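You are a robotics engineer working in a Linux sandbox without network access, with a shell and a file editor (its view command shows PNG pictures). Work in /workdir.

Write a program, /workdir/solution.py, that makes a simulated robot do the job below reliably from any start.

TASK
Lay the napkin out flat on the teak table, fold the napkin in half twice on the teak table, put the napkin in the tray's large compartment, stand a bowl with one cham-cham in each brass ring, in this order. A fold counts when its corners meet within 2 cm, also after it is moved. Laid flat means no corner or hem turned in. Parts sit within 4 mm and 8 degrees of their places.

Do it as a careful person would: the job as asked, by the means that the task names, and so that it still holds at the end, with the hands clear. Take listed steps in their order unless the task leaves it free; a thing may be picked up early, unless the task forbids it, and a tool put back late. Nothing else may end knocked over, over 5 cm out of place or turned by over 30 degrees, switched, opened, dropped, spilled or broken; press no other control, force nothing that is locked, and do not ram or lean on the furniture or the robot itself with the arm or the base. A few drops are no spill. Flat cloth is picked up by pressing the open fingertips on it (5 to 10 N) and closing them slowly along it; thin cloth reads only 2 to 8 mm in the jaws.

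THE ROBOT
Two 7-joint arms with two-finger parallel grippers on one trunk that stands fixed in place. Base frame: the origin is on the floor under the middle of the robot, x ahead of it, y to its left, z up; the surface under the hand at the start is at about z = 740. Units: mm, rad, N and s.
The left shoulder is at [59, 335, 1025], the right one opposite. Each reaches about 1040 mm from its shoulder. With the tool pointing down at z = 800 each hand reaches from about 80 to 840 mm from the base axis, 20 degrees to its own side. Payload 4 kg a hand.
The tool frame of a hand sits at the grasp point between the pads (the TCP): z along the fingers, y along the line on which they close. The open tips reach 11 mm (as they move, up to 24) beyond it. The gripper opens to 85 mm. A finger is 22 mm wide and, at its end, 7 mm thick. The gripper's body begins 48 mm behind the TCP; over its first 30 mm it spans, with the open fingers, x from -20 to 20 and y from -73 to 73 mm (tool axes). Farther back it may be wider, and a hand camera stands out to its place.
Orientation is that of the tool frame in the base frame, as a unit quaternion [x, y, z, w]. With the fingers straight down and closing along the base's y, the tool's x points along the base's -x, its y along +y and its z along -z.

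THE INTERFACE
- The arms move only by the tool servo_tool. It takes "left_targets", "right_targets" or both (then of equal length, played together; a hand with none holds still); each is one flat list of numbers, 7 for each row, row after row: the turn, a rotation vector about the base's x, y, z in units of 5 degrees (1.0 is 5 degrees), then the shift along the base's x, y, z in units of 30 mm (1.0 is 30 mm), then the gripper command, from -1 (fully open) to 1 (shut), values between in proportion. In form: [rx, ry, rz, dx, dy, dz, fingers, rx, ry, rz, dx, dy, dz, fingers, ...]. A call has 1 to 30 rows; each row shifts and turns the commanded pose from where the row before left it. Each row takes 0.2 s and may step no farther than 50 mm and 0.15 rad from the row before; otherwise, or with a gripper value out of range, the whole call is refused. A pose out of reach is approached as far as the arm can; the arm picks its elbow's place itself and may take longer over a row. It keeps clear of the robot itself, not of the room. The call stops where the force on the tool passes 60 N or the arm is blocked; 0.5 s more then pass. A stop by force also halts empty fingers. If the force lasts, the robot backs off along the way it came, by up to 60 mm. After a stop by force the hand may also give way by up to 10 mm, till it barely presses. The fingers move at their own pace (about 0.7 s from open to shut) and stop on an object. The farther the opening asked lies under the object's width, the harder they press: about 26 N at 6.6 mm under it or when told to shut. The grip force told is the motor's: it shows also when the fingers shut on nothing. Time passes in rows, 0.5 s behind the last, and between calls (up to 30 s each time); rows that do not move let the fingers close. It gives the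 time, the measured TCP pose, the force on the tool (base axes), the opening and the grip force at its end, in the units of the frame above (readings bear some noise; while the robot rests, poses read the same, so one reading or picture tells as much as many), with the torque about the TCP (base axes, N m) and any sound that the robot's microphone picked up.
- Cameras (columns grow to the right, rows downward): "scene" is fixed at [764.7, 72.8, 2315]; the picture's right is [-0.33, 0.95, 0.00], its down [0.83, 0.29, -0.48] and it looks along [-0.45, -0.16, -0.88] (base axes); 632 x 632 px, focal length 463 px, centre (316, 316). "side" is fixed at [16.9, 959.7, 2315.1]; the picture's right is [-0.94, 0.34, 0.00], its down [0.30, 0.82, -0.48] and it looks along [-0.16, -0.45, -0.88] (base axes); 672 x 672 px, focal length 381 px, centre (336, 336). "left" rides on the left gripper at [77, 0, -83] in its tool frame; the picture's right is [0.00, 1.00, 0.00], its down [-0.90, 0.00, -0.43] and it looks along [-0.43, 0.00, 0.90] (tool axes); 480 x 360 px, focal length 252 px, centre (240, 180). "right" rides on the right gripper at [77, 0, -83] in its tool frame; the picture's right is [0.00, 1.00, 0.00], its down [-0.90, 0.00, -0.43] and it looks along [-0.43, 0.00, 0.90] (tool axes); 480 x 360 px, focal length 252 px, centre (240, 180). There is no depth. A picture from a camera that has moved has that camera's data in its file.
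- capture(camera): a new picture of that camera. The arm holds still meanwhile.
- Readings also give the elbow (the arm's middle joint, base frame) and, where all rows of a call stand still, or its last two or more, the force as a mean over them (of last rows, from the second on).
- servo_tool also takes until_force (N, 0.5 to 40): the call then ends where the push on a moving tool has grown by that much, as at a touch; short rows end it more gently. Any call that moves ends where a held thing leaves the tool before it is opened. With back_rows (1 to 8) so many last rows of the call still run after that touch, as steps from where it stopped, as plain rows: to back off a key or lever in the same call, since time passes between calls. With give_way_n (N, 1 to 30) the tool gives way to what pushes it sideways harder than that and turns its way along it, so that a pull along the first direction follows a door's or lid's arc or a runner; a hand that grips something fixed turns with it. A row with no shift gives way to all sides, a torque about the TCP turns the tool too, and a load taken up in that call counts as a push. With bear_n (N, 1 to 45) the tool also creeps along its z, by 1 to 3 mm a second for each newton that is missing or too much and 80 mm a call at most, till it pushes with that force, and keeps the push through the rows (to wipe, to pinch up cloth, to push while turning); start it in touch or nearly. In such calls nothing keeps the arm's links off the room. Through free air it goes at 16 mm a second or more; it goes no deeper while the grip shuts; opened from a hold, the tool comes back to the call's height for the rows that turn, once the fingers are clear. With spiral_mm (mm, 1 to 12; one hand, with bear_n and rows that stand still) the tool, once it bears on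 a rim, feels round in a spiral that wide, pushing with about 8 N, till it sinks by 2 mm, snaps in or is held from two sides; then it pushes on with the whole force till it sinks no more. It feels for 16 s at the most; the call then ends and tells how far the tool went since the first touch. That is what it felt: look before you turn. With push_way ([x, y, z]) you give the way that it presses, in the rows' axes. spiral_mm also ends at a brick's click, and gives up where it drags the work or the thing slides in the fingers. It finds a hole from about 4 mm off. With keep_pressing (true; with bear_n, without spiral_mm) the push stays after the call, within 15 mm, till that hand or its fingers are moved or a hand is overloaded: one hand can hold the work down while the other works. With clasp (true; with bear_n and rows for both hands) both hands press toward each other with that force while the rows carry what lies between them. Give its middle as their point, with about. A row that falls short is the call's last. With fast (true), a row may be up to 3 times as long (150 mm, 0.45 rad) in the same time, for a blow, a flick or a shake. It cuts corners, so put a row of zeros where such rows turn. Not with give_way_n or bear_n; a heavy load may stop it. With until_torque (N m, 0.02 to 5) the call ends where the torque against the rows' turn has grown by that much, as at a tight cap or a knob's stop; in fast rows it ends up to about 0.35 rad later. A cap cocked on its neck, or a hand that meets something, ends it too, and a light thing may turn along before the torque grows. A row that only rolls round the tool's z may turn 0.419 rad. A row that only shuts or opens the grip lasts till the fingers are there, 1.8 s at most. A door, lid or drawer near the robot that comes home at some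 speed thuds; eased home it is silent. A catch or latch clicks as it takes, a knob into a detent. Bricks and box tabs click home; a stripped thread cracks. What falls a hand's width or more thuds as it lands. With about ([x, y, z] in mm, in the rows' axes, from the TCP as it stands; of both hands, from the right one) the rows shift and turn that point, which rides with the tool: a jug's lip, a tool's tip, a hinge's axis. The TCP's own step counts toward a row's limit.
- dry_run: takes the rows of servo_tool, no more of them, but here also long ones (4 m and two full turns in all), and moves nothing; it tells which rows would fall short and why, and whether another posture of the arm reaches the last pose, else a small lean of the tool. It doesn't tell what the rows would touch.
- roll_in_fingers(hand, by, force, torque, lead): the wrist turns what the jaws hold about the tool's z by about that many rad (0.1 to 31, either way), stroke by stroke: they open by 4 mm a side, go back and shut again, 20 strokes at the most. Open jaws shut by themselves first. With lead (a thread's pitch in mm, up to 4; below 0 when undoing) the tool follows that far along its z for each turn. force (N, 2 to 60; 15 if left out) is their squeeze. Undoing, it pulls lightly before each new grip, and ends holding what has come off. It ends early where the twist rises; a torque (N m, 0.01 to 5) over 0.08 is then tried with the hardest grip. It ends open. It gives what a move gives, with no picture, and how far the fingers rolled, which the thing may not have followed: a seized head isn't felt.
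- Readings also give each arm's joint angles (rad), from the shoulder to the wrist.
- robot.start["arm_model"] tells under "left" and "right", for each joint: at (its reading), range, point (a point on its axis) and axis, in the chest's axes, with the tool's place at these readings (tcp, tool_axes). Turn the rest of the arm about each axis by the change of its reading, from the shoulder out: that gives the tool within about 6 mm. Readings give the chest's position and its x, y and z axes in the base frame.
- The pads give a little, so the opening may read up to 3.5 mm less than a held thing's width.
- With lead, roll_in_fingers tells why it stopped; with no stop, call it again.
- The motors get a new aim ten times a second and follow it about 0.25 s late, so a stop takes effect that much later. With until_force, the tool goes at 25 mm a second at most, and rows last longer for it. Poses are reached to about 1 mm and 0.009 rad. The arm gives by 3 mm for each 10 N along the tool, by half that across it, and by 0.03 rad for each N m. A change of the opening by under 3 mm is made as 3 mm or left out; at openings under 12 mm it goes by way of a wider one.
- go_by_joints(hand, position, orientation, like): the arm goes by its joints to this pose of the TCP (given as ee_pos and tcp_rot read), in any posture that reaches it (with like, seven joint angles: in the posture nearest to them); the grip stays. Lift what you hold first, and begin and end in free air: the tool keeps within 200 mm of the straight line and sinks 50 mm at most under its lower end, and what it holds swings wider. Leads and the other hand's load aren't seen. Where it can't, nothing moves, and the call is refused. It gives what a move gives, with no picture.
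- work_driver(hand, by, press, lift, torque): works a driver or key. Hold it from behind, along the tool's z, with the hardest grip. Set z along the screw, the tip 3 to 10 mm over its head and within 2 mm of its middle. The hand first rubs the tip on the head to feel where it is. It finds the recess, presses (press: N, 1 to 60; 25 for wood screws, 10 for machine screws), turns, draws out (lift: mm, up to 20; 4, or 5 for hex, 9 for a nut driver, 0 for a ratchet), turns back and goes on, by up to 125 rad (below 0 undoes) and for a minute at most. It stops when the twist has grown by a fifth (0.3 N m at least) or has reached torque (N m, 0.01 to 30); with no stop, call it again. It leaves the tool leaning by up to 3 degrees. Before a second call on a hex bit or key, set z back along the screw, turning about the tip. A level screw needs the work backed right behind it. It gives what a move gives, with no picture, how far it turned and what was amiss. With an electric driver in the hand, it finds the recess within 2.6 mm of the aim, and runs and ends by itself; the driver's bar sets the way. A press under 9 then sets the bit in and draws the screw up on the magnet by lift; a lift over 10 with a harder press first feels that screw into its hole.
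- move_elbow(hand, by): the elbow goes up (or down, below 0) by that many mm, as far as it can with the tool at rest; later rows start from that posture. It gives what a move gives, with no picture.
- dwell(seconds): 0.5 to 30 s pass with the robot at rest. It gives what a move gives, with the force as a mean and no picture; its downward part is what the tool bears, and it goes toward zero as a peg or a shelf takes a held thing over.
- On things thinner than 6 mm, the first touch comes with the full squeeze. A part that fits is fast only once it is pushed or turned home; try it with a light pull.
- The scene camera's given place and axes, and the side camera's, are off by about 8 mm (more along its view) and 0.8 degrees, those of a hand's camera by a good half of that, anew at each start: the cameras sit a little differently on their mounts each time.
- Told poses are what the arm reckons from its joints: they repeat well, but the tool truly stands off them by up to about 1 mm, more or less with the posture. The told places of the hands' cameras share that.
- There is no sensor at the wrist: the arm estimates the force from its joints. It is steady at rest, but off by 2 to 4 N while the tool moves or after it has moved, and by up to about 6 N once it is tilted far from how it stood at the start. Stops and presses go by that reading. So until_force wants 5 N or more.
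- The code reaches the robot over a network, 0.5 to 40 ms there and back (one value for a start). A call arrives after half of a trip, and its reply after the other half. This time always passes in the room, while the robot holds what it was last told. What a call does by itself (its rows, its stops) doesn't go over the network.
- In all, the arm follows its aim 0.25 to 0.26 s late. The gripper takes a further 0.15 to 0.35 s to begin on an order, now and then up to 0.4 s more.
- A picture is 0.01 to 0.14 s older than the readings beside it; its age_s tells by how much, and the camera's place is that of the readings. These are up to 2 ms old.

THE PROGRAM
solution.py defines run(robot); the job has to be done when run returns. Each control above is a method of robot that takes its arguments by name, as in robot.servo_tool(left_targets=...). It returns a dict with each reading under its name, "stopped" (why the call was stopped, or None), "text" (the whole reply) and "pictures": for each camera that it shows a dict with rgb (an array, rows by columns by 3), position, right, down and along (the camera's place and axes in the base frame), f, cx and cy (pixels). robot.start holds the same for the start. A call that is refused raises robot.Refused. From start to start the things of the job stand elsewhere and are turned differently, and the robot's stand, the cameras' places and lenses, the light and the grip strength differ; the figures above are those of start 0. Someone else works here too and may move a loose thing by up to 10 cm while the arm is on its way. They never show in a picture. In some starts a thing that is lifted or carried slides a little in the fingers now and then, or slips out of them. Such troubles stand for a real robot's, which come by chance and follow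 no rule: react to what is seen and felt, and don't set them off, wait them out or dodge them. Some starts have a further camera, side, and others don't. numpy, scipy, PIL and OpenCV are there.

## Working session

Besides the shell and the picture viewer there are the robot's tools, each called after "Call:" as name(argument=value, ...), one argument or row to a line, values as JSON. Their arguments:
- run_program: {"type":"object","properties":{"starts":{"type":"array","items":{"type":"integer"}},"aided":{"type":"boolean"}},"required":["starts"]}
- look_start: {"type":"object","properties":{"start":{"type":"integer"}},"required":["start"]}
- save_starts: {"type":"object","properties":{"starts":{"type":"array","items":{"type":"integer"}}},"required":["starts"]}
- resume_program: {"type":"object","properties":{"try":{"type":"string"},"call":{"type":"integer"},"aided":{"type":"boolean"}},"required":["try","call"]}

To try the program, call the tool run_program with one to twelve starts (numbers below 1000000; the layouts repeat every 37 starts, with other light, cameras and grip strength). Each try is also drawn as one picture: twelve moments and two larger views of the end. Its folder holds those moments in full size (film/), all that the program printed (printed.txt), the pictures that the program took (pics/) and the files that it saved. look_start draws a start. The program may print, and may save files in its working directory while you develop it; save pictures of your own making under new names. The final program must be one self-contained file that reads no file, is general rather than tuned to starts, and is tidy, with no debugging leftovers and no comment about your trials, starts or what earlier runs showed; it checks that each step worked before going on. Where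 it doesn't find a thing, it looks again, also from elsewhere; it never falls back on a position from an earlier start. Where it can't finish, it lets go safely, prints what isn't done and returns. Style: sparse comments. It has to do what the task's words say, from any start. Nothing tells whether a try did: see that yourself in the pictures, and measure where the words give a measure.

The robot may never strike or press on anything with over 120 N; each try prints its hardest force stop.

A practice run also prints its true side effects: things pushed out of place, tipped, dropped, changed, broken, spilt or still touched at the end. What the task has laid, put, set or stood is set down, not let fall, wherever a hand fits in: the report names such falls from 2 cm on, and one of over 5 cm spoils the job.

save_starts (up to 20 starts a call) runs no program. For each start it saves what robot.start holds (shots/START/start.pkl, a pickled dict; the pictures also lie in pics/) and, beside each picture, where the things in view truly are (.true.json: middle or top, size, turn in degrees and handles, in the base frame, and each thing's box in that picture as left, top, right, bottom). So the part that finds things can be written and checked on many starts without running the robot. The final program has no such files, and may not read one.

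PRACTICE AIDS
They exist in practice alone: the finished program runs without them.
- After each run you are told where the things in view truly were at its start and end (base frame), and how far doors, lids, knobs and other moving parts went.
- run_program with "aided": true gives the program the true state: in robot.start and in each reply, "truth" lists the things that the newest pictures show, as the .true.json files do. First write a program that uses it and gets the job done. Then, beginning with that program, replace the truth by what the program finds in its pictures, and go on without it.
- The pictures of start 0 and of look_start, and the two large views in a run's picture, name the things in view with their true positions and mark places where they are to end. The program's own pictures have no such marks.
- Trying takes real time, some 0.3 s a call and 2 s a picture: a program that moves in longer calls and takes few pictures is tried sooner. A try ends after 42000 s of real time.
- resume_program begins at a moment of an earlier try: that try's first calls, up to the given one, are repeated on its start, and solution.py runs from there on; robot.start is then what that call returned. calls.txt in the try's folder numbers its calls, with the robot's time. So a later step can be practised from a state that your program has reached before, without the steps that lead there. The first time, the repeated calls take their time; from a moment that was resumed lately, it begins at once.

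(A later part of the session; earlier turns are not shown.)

```bash
cd /workdir; wc -l dev/p1.py dev/p2.py dev/p3.py dev/p4.py dev/tail.py dev/x41.py; cat dev/p4.py
```

```text
  436 dev/p1.py
  186 dev/p2.py
  365 dev/p3.py
  577 dev/p4.py
   67 dev/tail.py
   59 dev/x41.py
 1690 total


# ---------------------------------------------------------------- the napkin

def raised(poses, by, width=None, **pace):
    return dict({hand: changed(p, z=p[2] + by, width=width) for hand, p in poses.items()}, **pace)


def lowest(p):
    """The pose, raised so that the lowest edge of the fingertips is at its height."""
    tilt = abs(tool_frame(p)[1].as_matrix()[2, :2])
    return changed(p, z=p[2] + tilt @ (FINGER / 2, p[6] / 2 + 7))


def upright(hand, p):
    """The pose, leaning further only so that neither fingertip rises above the other."""
    return lowest(leaned(hand, p, way(p[3]), 2 * max(0, int(20 - norm(p[4:6]) / 2))))


def first_possible(plan, options):
    for option in options[:-1]:
        with contextlib.suppress(Trouble):
            return plan(*option)
    return plan(*options[-1])


class Hold:
    """The hands that hold the napkin, moved as one."""

    def __init__(self, grips):
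        self.centre = np.mean([p[:2] for p in grips.values()], 0)
        self.grips = {hand: changed(p, -self.centre) for hand, p in grips.items()}

    def but(self, wider=0.0, turn=0.0, splay=0.0, lean=(0, 0)):
        """The same hold, with the hands farther apart, turned, leaning toward their own sides, or leaning alike."""
        spin = np.array([way(turn), way(turn + 90)])
        return Hold({hand: pose((p[:2] + wider * unit(p[:2])) @ spin, 0, p[3] + turn, 0, p[4:6] @ spin - (0, SIDE[hand] * splay) + lean)
                     for hand, p in self.grips.items()})

    def at(self, xy, height, width=0, step=30):
        leg = {'step': step}
        for hand, p in self.grips.items():
            p = changed(p, xy, CLOTH + height, width)
            p[3] = nearest(yaws(hand, p, p[3], 5), p[3])
            leg[hand] = lowest(leaned(hand, p))
            if height < 10:
                with contextlib.suppress(Trouble):
                    leg[hand] = upright(hand, p)
        return leg

    def laying(self, end, ahead, hanging, brush, low):
        """Legs that brush the hanging edge along the table, so that it trails, and lay the rest after it."""
        curve = ((0.85, hanging - 20), (0.62, 0.72 * hanging), (0.42, 0.54 * hanging), (0.26, 0.33 * hanging), (0.15, 0.15 * hanging))
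        return [self.at(end - (0.85 * hanging + 15 + brush) * ahead, hanging + 14),
                *(self.at(end - (left * hanging + 15) * ahead, height, step=22) for left, height in curve),
                self.at(end - 15 * ahead, low, step=14), self.at(end, low, step=9)]

    def tipping(self, end, ahead):
        """Legs that let a crease go and tip it over."""
        return [dict(self.at(end + 12 * ahead, 13, 24), rows=2), {}, {}, self.at(end + 43 * ahead, 14, 24, step=12),
                self.at(end + 43 * ahead, 60, 24)]

    def creasing(self, end, ahead):
        """Legs that press a tipped crease down."""
        return [self.at(end + 6 * ahead, 40), {}, {}, self.at(end + 6 * ahead, 20, step=10), self.at(end + 16 * ahead, 1, step=6),
                {'rows': 4}, self.at(end + 16 * ahead, 50, step=20)]

    def ploughing(self, pin, ahead, clearances):
        """Poses in which one fingertip stays on a spot while the other moves ahead, a little above the cloth."""
        widths = np.linspace(14, OPEN, 16)
        leans = np.degrees(np.arcsin(np.interp(widths, (14, 45, OPEN), clearances) / (widths + 7)))
        legs = [self.but(lean=lean * ahead).at(pin + width / 2 * ahead, 2, width) for width, lean in zip(widths, leans)]
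        return [{hand: leg[hand] for hand in self.grips} for leg in legs]

    def releasing(self, end, ahead, drag):
        """Legs that set the pinches down, draw the corners out of them, and slide on until the cloth behind is smooth."""
        wide = self.but(wider=26)
        return [self.at(end, -1.5, step=7), {}, *(self.but(wider=width / 2).at(end, -1.5, width) for width in range(7, 43, 7)), {}, {},
                wide.at(end, -1.5, 42, step=4), wide.at(end + drag * ahead, -1.5, 42, step=8), {}, wide.at(end + drag * ahead, 60, 42)]


def by_corners(half, hands=HANDS):
    return Hold({hand: pose((0, half * SIDE[hand]), 0, 180 * SIDE[hand], 0) for hand in hands})


class Folder:
    """Spreads, folds and stows the napkin."""

    def __init__(self, scene, server):
        self.scene, self.arms, self.server = scene, scene.arms, server
        self.pushed, self.pulls, self.straight, self.misses, self.tosses = 0.0, 0, 0, 0, 0
        self.folded, self.axes = False, np.eye(2)

    @property
    def front(self):
        """Where the near hem of the flat napkin is to lie."""
        return max(self.scene.table[0, 0] + 35, min(300, self.scene.table[1, 0] - 470))

    def room(self, centre, radius):
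        """How wide a lane a dish leaves for the napkin beside the tray."""
        beside = self.front - 40 - radius < centre[0] < self.front + NAPKIN + 60 + radius
        return centre[1] - radius - self.scene.tray[1, 1] if beside else np.inf

    @property
    def lane(self):
        return self.scene.tray[1, 1] + min(LANE + 25, *(self.room(*dish) for dish in self.scene.dishes())) / 2

    @property
    def middle(self):
        return np.array([self.front + NAPKIN / 2, self.lane])

    @property
    def compartment(self):
        low, high = self.scene.tray
        return np.array([high[0] - (high[1] - low[1]) / 2, (low[1] + high[1]) / 2])

    @property
    def rim(self):
        """The middle of the large compartment's rim on the lane's side."""
        return np.array([self.compartment[0], self.scene.tray[1, 1]])

    def clear_lane(self):
        """Tells whether anything had to be moved."""
        scene, moved = self.scene, False
        for index, bowl in enumerate(scene.bowls):
            if self.room(bowl, BOWL_RADIUS) < LANE - 12:
                hand = nearer_hand(bowl + (0, 200))
                spot = scene.free_spot(bowl, [hand], bowl, scene.tray[1, 1] + LANE + 15 + BOWL_RADIUS)
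                self.server.move_bowl(hand, index, spot)
                moved = True
        by = min(LANE - self.room(scene.plate, PLATE_RADIUS), 40 - self.pushed)
        if by > 12:
            self.server.push_plate(by)
            self.pushed, moved = self.pushed + by, True
        return moved

    def grip(self, hand, spot, yaw, width, lean=(0, 0)):
        """A pose with both fingertips on the cloth, clear of the dishes and the tray's walls."""
        tips = [spot + side * (width / 2 + 4) * way(yaw + 90) for side in (1, -1)]
        if not all(self.scene.free(tip, 11) for tip in tips) or not any(abs(turn - yaw) < 1 for turn in yaws(hand, spot, yaw, 360)):
            raise Trouble('the fingers have no room')
        p = pose(spot, CLOTH + self.scene.floor(spot) - TABLE, yaw, width, lean)
        return upright(hand, p) if width else lowest(leaned(hand, p, most=30))

    def hover(self, grips, splay=0):
        self.arms.travel({hand: leaned(hand, changed(grip, z=CLEAR) - (0, 0, 0, 0, 0, SIDE[hand] * splay, 0)) for hand, grip in grips.items()})

    def below(self, hand, grip):
        return Plan([self.arms.look(hand, past_fingers=True)], CLOTH, grip, 120, 0.5)

    def centred(self, hand, grip):
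        """The grip, shifted so that the stripe below the hand runs midway between the fingers."""
        return changed(grip, self.below(hand, grip).stripe(grip[:2], way(grip[3] + 90)) - grip[:2])

    def inset(self, hand, grip, *insets):
        """The grip, shifted so that it lies by these vectors inside the edges that its own camera sees."""
        plan = self.below(hand, grip)
        return changed(grip, sum(plan.edge(grip[:2] - inset, unit(inset)) + inset - grip[:2] for inset in insets))

    def press(self, grips, force):
        """Sets the fingertips on the cloth; gives the poses at which they bear with this force."""
        arms = self.arms
        pressed = {hand: changed(grip, z=grip[2] - 0.33 * force) for hand, grip in grips.items()}
        arms.move(raised(pressed, 28), rest=2)
        unloaded = {hand: arms.force(hand)[2] for hand in grips}
        arms.move(raised(pressed, 6, step=12), pressed, rest=2)
        for hand in grips:
            missing = force - (arms.force(hand)[2] - unloaded[hand])
            pressed[hand] = changed(pressed[hand], z=pressed[hand][2] - np.clip(0.3 * missing, -4, 2) * (abs(missing) > 2))
        return pressed

    def pinch(self, grips, still=None, least=1.0, slant=0):
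        """Presses the open fingertips on the cloth and closes them along it. Still tells on which side a tip stays put."""
        arms, pressed = self.arms, self.press(grips, PRESS)
        opening = max(grip[6] for grip in grips.values())
        legs = [{hand: changed(p, done * opening / 2 * still[hand] if still else 0, width=(1 - done) * opening)
                 for hand, p in pressed.items()} for done in np.linspace(0, 1, int(opening / 6.5) + 1)]
        arms.move(*legs, rest=2)
        for eased in (0, 1, 2):
            if max(arms.width(hand) for hand in grips) > 3.2:
                arms.move(raised(legs[-1], eased), rest=2)
        lifts = [{hand: changed(p, by * slant, p[2] + by) for hand, p in legs[-1].items()} for by in (8, 25)]
        with contextlib.suppress(Trouble):
            arms.move(dict(lifts[0], step=9), rest=1)
        self.check_hold(grips, least)
        arms.move(dict(lifts[1], step=10))

    def check_hold(self, hands, least=1.0):
        if min(map(self.arms.width, hands)) < least:
            raise Trouble('the fingers do not hold the cloth')

    def hems(self, cloth):
        """Pairs of tips for the two hands, those most like the ends of the near hem first. With each goes 1, or -1 for a far hem."""
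        pairs = []
        for (first, second), near in itertools.product(itertools.permutations(cloth.corners, 2), (1, -1)):
            chord, arc = first.place - second.place, near * (second.index - first.index) % len(cloth.outline)
            if 110 < norm(chord) < NAPKIN + 25 and chord[1] > 0.2 * norm(chord) and arc < 0.55 * len(cloth.outline):
                cost = abs(arc - NAPKIN) / 150 + 0.8 * (1 - unit(chord)[1]) + 0.001 * (first.place + second.place)[0] - 0.25 * near
                pairs.append((cost - first.likeness - second.likeness, {'left': first, 'right': second}, near))
        return [pair[1:] for pair in sorted(pairs, key=lambda pair: pair[0])]

    def corner_grip(self, hand, tip, yaw, near=1):
        """A pinch that closes along the hem from this tip toward the other hand."""
        side = heading(tip.inward) + 45 * SIDE[hand] * near
        spot = tip.place + 14 * way(side) + FIRST_STRIPE * way(side - 90 * SIDE[hand] * near)
        return self.grip(hand, spot + np.clip(0.4 * (70 - tip.angle), 0, 14) * tip.inward, yaw, PINCH)

    def corner_grips(self, tips, near=1):
        """Pinches for two tips, or None where the hands cannot make them."""
        square = heading(tips['left'].place - tips['right'].place) - 90
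        askew = {hand: wrapped(heading(near * tip.inward) + 45 * SIDE[hand] * near - square) for hand, tip in tips.items()}
        for most in (40, 25):
            with contextlib.suppress(Trouble):
                grips = {hand: self.corner_grip(hand, tip, square + np.clip(askew[hand], -most, most) + 180 * SIDE[hand], near)
                         for hand, tip in tips.items()}
                if (max(map(abs, askew.values())) < most + 20 and gap_between(*grips.values()) > 30
                        and max(map(foremost, grips.values())) < self.arms.wall):
                    return grips

    def pinch_corners(self, grips):
        self.hover(grips)
        self.pinch(grips, {hand: way(grip[3] + 90 * SIDE[hand]) for hand, grip in grips.items()})

    def pulling(self, tips):
        """Where shut fingers start and end that slide two tips apart, or None where the hands cannot do it."""
        scene, starts, ends = self.scene, {}, {}
        along = unit(unit(tips['left'].place - tips['right'].place) + (0, 0.5))
        half = (NAPKIN / 2 - 12) * along
        middle = (tips['left'].place + tips['right'].place) / 2 + 12 * left_of(along)
        middle = np.array([np.clip(middle[0], scene.table[0, 0] + 40 + abs(half[0]), self.front + 220),
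                           np.clip(middle[1], self.lane - 145 + half[1], self.lane + 145 - half[1])])
        with contextlib.suppress(Trouble):
            for hand, tip in tips.items():
                spots = [tip.place + depth * tip.inward for depth in (14, 24, 34, 44)]
                spot = next((spot for spot in spots if scene.free(spot, 16)), spots[0])
                turn = wrapped(heading(along) - 90 - 45 * SIDE[hand] - heading(tip.inward))
                end = middle + SIDE[hand] * half + spot - spots[0]
                yaw = nearest(yaws(hand, end, heading(tip.inward) + turn + 90, 180), 210 * SIDE[hand])
                starts[hand] = self.grip(hand, spot, nearest(yaws(hand, spot, yaw - turn, 5), yaw - turn), 0)
                ends[hand] = self.grip(hand, end, yaw, 0)
            if gap_between(*starts.values()) > 8:
                return starts, ends

    def pull_apart(self, starts, ends):
        self.hover(starts)
        pressed = self.press(starts, 6)
        ends = {hand: changed(ends[hand], z=ends[hand][2] + pressed[hand][2] - starts[hand][2]) for hand in HANDS}
        self.arms.move(pressed, dict(ends, step=9), {}, raised(ends, 30, step=15))

    def stretch(self, half, xy, height):
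        """Takes the hands apart until the cloth between them is just taut."""
        pulls = []
        while half < NAPKIN / 2 - 8:
            half += 4
            self.arms.move(by_corners(half).at(xy, height))
            self.check_hold(HANDS)
            pulls.append((self.arms.force('right')[1] - self.arms.force('left')[1]) / 2)
            tension = pulls[-1] - min(2.2, np.median(pulls[:-1] or [2.2]))
            if tension > 2.3:
                return by_corners(half + (0.6 - tension) / 1.2)
        return by_corners(half)

    def spreading(self, hold, turn, ahead, brush):
        """Legs that turn the hanging napkin and lay it out with its held hem leading."""
        end = self.middle + (NAPKIN / 2 - 34) * ahead
        start = end - (0.85 * HANGING + 15 + brush) * ahead
        if start[0] > self.arms.wall - 120:
            raise Trouble('the wall is too near')
        turned = [hold.but(turn=done * turn, splay=done * 14 * bool(turn)) for done in (0.33, 0.67, 1)]
        legs = [hold.at(self.middle + (k + 1) / 3 * (start - self.middle), NAPKIN + 10, step=22) for k, hold in enumerate(turned)]
        return [*legs, {'rows': 3}, *turned[-1].laying(end, ahead, HANGING, brush, 4), *turned[-1].releasing(end, ahead, 20)]

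    def scraping(self, hold, hand):
        """Legs that draw the corner below this hand out over the tray's rim, which catches it where it is turned under."""
        rim = self.scene.tray[1] - (156 + 22 * SIDE[hand], 0)
< truncated lines 284-326 >
...nd]: aside(OTHER[hand]), hand: leaned(hand, changed(self.arms.pose[hand], z=CLOTH + 250))})
        self.arms.move(*first_possible(hold.laying, [(end, ahead, hanging, 60, 4) for hanging in (330, 250, 170)]), *hold.releasing(end, ahead, 10))

    def let_go(self):
        """Lays down cloth that is still held up."""
        arms = self.arms
        hands = [hand for hand, p in arms.pose.items() if p[6] < 1 and arms.width(hand) > 0.6 and p[2] > CLOTH + 40]
        if len(hands) == 1:
            self.draw_out(*hands)
        elif hands:
            self.scene.napkin = self.middle
            hold = Hold(arms.pose)
            arms.move(hold.at(self.middle + (80, 0), arms.pose['left'][2] - CLOTH), hold.at(self.middle - (100, 0), 14))

    def open_up(self, cloth):
        """Takes one step toward a flat napkin. A hem hangs straight below a true corner, and the next hang is by that hem."""
        stacked = self.folded and cloth.area < 0.33 * NAPKIN ** 2 and cloth.length() < 270
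        for tips, near in self.hems(cloth)[self.misses:6] if self.misses < 3 and not stacked else ():
            grips, pull = self.corner_grips(tips, near), near > 0 and self.pulling(tips)
            chord = norm(tips['left'].place - tips['right'].place)
            heaped = cloth.area < 0.5 * NAPKIN ** 2 and chord < 280 and not self.folded
            if pull and self.pulls < (heaped if grips else 2 - self.folded):
                self.pulls += 1
                return self.pull_apart(*pull)
            if grips:
                clean = all(tip.clean for tip in tips.values()) or chord > 296 and min(tip.square for tip in tips.values()) > 0.65
                clean &= near > 0
                if clean and cloth.tucked() and self.straight < 3:
                    self.pulls, self.straight = 0, self.straight + 1
                    return self.spread(grips, 0, near, cloth.tucked())
                self.pulls, self.straight = 0, self.straight + 1 if clean and self.straight < 2 else 0
                return self.spread(grips, 0 if self.straight else 90 * SIDE[max(HANDS, key=lambda hand: tips[hand].likeness)], near)
        self.pulls = 0
        self.toss(cloth)

    def attempt(self, step, cloth):
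        """Takes a step, recovers if need be, and looks at what came of it."""
        try:
            step(cloth)
            self.misses = 0
        except Trouble as trouble:
            self.misses += 1
            recover(self, trouble)
        return self.scene.look_at_napkin()

    def lay_flat(self):
        self.scene.survey()
        cloth = self.scene.look_at_napkin(None if self.clear_lane() else self.scene.shots[-2:])
        for _ in range(16):
            off = cloth.centre - self.middle
            if cloth.lies_flat() and off[0] < 50 and abs(off[1]) < 40 and abs(cloth.skew()) < 20 and self.misses < 3:
                return cloth
            cloth = self.attempt(self.open_up, cloth)
            if self.clear_lane():
                cloth = self.scene.look_at_napkin()
        raise Trouble('the napkin does not lie flat')

    def fold_first(self, cloth):
        """Lifts the napkin by its middle and lays the halves down together, so that the upper one stands out at the near end."""
        near_right, far_right, far_left, near_left = cloth.quadrangle()
        along, far = unit(far_right + far_left - near_right - near_left), nearer_hand(cloth.centre)
        spots = {OTHER[far]: (near_right + near_left) / 2 + 15 * along, far: (far_right + far_left) / 2 - 15 * along}
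        lean = np.clip((spots[far][0] - 630) / 7, 0, 14) * along
        grips = {hand: self.grip(hand, spot, heading(along) + 180 * SIDE[hand], PINCH, lean) for hand, spot in spots.items()}
        self.hover(grips, splay=10)
        grips = {hand: self.centred(hand, grip) for hand, grip in grips.items()}
        hold, ahead = Hold(grips), way(-90 if cloth.shear() < 0 else 90)
        end = np.array([max(self.front, 320) + NAPKIN / 2, self.rim[1] + 164]) + 86 * ahead
        splay = np.clip(max(abs(end[1]), abs(hold.centre[1])) / 10 - 12, 12, 24)
        lift, hold = hold.but(splay=splay).at(hold.centre, HALF_HANGING + 28, step=20), hold.but(turn=-heading(along), splay=splay)
        start, *legs = hold.laying(end, ahead, HALF_HANGING, 95, 13)
        self.pinch(grips)
        self.folded, self.scene.napkin, self.axes = True, end - 60 * ahead, np.array([-ahead, way(0)])
        self.arms.move(lift, dict(raised({hand: start[hand] for hand in HANDS}, 14), step=20), {'rows': 4}, start, *legs)
        self.arms.move(*hold.tipping(end, ahead))
        if self.CREASE:
            self.arms.move(*hold.creasing(end, ahead))

    CREASE, DEEP, WIDE = True, 10, 42
    PLOUGHS = (-34, 8, 2, (1.5, 2.5, 11)), (-12, 8, 2, (2, 5, 8)), (10, 2, -2, (4, 5, 5))

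    def landing(self, hold, end, along, sides):
        """The hold, its place and its way for laying the held end on the far end, as the hands' cameras see that now."""
        shifts, aims = {}, hold.at(end, 8)
        for hand in HANDS:
            plan, hem = self.below(hand, aims[hand]), aims[hand][:2] + (PLEAT + 8) * along
            beside = hem - 24 * along - sides[hand]
            shifts[hand] = plan.edge(hem - 8 * along, -along, 28) - hem + plan.edge(beside, unit(sides[hand]), 28) - beside
        apart = norm(hold.grips['left'][:2] - hold.grips['right'][:2])
        turn = np.clip(0.6 * np.degrees((shifts['right'] - shifts['left']) @ along / apart), -6, 6)
        turned, hand = hold.but(turn=turn), nearer_hand(self.axes[0])
        end = end + shifts[hand] + (hold.grips[hand] - turned.grips[hand])[:2] + 6 * self.axes[0]
        return turned, end, way(heading(along) + turn)

    def fold_second(self, cloth):
        """Takes the near end by both layers and turns it over onto the far end."""
        near_right, far_right, far_left, near_left = cloth.quadrangle()
        along, half = unit(far_left + far_right - near_left - near_right), PLEAT / 2
        sides = {hand: -(25 * SIDE[hand] + 5 * self.axes[0, 1]) * left_of(along) for hand in HANDS}
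        grips = {hand: self.grip(hand, corner + sides[hand] + (half + 2) * along, heading(along) + 270 * SIDE[hand], PLEAT, 5 * unit(sides[hand]))
                 for hand, corner in zip(HANDS, (near_left, near_right))}
        self.hover(grips)
        grips = {hand: self.inset(hand, grip, sides[hand], (half + 2) * along) for hand, grip in grips.items()}
        hold, reach = Hold(grips), NAPKIN - 2 * PLEAT
        end = hold.centre + (half + reach) * along
        arc = [hold.at(end - left * reach * along, height, step=14) for left, height in ((0.79, 40), (0.65, 60), (0.48, 68), (0.3, 58))]
        self.pinch(grips, dict.fromkeys(HANDS, along), slant=0.5 * along)
        self.scene.napkin = cloth.centre + NAPKIN / 4 * along
        self.arms.move(*arc, rest=2)
        hold, end, along = self.landing(hold, end, along, sides)
        self.arms.move(hold.at(end - 17 * along, 38, step=14), hold.at(end - 5 * along, 18, step=10), hold.at(end, 7, step=8))
        self.let_pleats_go(hold, end, along)
        self.open_hems(hold, end, along)

    def open_hems(self, hold, end, along):
        for pin, wider, shift, clearances in self.PLOUGHS:
            self.plough(hold.but(wider=wider).ploughing(end + pin * along + shift * self.axes[0], along, clearances))

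    def let_pleats_go(self, hold, end, along):
        self.arms.move(dict(hold.at(end, 7, 30), rows=2), {}, {}, hold.at(end, 29, 30, 8), hold.at(end + 45 * along, 29, 30, 9),
                       hold.at(end + 45 * along, 55, 30, 20))

    def plough(self, poses):
        """Strokes turned-in hems open while a fingertip of the same hand pins the cloth behind them."""
        self.arms.move(raised(poses[0], 50))
        pressed = self.press(poses[0], 5)
        poses = [{hand: changed(p, z=p[2] + pressed[hand][2] - poses[0][hand][2]) for hand, p in step.items()} for step in poses]
        self.arms.move(*poses, rest=2)
        with contextlib.suppress(Trouble):
            self.arms.move(raised(poses[-1], 40, step=20))

    def comb(self, cloth):
        """Pins the second crease with one hand and strokes the turned-in hems open with the other."""
        corners, axes = cloth.square(self.axes)
        middle, across = corners[:2].mean(0), axes[1]
        pin = self.grip('right', middle + 19 * across, heading(across) - 360, OPEN, 26 * across)
        strokes = [[raised({'left': self.grip('left', middle + place @ axes, heading(across) + 180, OPEN, -14 * across)}, height)
                    for place in ((first, 47), (last, 150))] for first, last, height in self.STROKES]
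        self.hover({'right': pin, 'left': changed(strokes[0][0]['left'], 60 * across)})
        pinned = self.press({'right': pin}, 11)
        for start, end in strokes:
            self.arms.move(raised(start, 35), rest=2)
            self.arms.move(raised(start, 0, step=10), {}, dict(end, step=8), raised(end, 35, step=15))
            self.combed()
        with contextlib.suppress(Trouble):
            self.arms.move(raised(pinned, 30))

    STROKES = (0, 0, 4.5), (0, 22, 3.5), (20, 22, 3.5), (-10, -22, 3.5)

    def combed(self):
        pass

    def smooth(self, cloth):
        """Wipes the top layer from the crease toward its free corner, with a touch that is barely felt at first."""
        corners, self.axes = cloth.square(self.axes)
        (crease, across), stroke = self.axes, 26 if inside(self.scene.tray, cloth.centre) else 42
        spot = corners[1] - 38 * crease + 80 * across
        hand = min(HANDS, key=lambda hand: norm(spot - SHOULDER[hand][:2]))
        start = self.grip(hand, spot, nearest(yaws(hand, spot, heading(across), 180), 180 * SIDE[hand]), 0, -12 * across)
        end = changed(start, stroke * across, z=start[2] + 0.8)
        self.hover({hand: start})
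        self.arms.move(raised({hand: start}, 30), rest=2)
        self.arms.move(raised({hand: start}, 3, step=10), {}, {hand: end, 'step': 5}, raised({hand: end}, 30, step=15))

    def align(self, cloth, farthest=np.inf):
        """Turns and slides the folded napkin under two fingertips, until its second crease faces the compartment."""
        corners, axes = cloth.square(self.axes)
        spot, end = corners[:2].mean(0) + 34 * axes[1], np.array([min(farthest, self.rim[0]), self.rim[1] + 81])
        turn = wrapped(90 - heading(axes[1]))
        hand = min(HANDS, key=lambda hand: max(norm(place - SHOULDER[hand][:2]) for place in (spot, end)))
        yaw = nearest(yaws(hand, spot, heading(axes[1]), 180), {'left': 270, 'right': -90}[hand] - turn)
        start, stop = self.grip(hand, spot, yaw, 70), self.grip(hand, end, yaw + turn, 70)
        self.hover({hand: start})
        pressed = self.press({hand: start}, 5)[hand]
        path = [self.grip(hand, spot + done * (end - spot), yaw + done * turn, 70) for done in np.linspace(0, 1, 9)]
        self.scene.napkin, self.axes = end + (0, 45), axes @ [way(turn), way(turn + 90)]
        self.arms.move(*({hand: changed(p, z=p[2] + pressed[2] - start[2]), 'step': 10} for p in path), rest=1)
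        with contextlib.suppress(Trouble):
            self.arms.move(raised({hand: stop}, 30, step=15))

    def stow(self, cloth):
        """Takes hold of the second crease while the other hand pins the free edges, and draws the napkin over the rim."""
        corners, (crease, across) = cloth.square(self.axes)
        grip = self.grip('right', corners[:2].mean(0) - 8 * crease + self.DEEP * across, heading(across) - 270, self.WIDE)
        pin = self.grip('left', corners[2:].mean(0) + 22 * crease - 25 * across, heading(across) + 180, 70, -12 * across)
        self.hover({'right': grip, 'left': pin})
        grip = self.inset('right', grip, self.DEEP * across)
        pinned = self.press({'left': pin}, 8)
        self.pinch({'right': grip}, {'right': across})
        with contextlib.suppress(Trouble):
            self.arms.move(raised(pinned, 30))
        self.arms.move(raised(pinned, 60), {'left': leaned('left', changed(pin, 120 * across, CLEAR))})
        self.scene.napkin, self.axes = self.compartment, np.diag([np.sign(crease[0]), 1])
        hold, end = by_corners(0, ['right']), self.compartment - (8, 76) @ self.axes
        self.arms.move(hold.at((end[0], self.rim[1]), 42, step=12), hold.at(end + (0, 40), 36, step=16), hold.at(end, 14, step=10))
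        self.arms.move(dict(hold.at(end, 14, 24), rows=2), {}, {}, hold.at(end - (0, 8), 22, 24, step=8),
                       hold.at(end - (0, 22), 28, 24, step=8), hold.at(end - (0, 22), 70, 24))

    def stowed(self, cloth):
        return cloth.quartered() and abs(cloth.outline - self.compartment).max() < 108

    def advance(self, step, cloth, before, after):
        """Repeats a step for as long as it leaves the napkin as it was."""
        for _ in range(3):
            cloth = self.attempt(step, cloth)
            if after(cloth):
                return cloth
            if not before(cloth):
                break
        raise Trouble('the napkin does not lie as it should')

    def tidy(self, cloth):
        """Smooths the top layer until it reaches the corners below."""
        for done in range(2):
            if cloth.shortfall(self.axes)[1] < 8 + done or not cloth.quartered():
                break
            cloth = self.attempt(self.smooth, cloth)
        return cloth

    def finish(self, cloth):
        return self.tidy(self.attempt(self.align, cloth))

    def fold_and_stow(self):
        cloth = self.advance(self.fold_first, self.lay_flat(), Cloth.lies_flat, Cloth.halved)
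        cloth = self.advance(self.fold_second, cloth, Cloth.halved, Cloth.quartered)
        cloth = self.finish(cloth)
        cloth = self.advance(self.stow, cloth, lambda cloth: cloth.quartered() and not inside(self.scene.tray, cloth.centre), self.stowed)
        self.tidy(cloth)


def recover(folder, trouble):
    """Sets down what the hands hold and opens them."""
    print('Trying again:', trouble)
    arms = folder.arms
    for step in (folder.server.put_back, folder.let_go):
        with contextlib.suppress(Trouble):
            step()
    for hand in HANDS:
        with contextlib.suppress(Trouble):
            p = arms.pose[hand]
            if p[6] < OPEN:
                arms.move({hand: changed(p, z=p[2] + 3, width=min(OPEN, max(p[6], arms.width(hand) + 12, 34))), 'rows': 2}, rest=2)


def run(robot):
    scene = Scene(Arms(robot))
    server = Server(scene)
    folder = Folder(scene, server)
    for job, tries, name in ((folder.fold_and_stow, TRIES, 'the napkin is not folded twice and in the tray'),
                             (server.serve, 8, 'the bowls are not in the rings with a cham-cham each')):
        for _ in range(tries):
            try:
                job()
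                break
            except Trouble as trouble:
                recover(folder, trouble)
        else:
            print('Not done:', name)
    with contextlib.suppress(Trouble):
        scene.arms.travel({})
```

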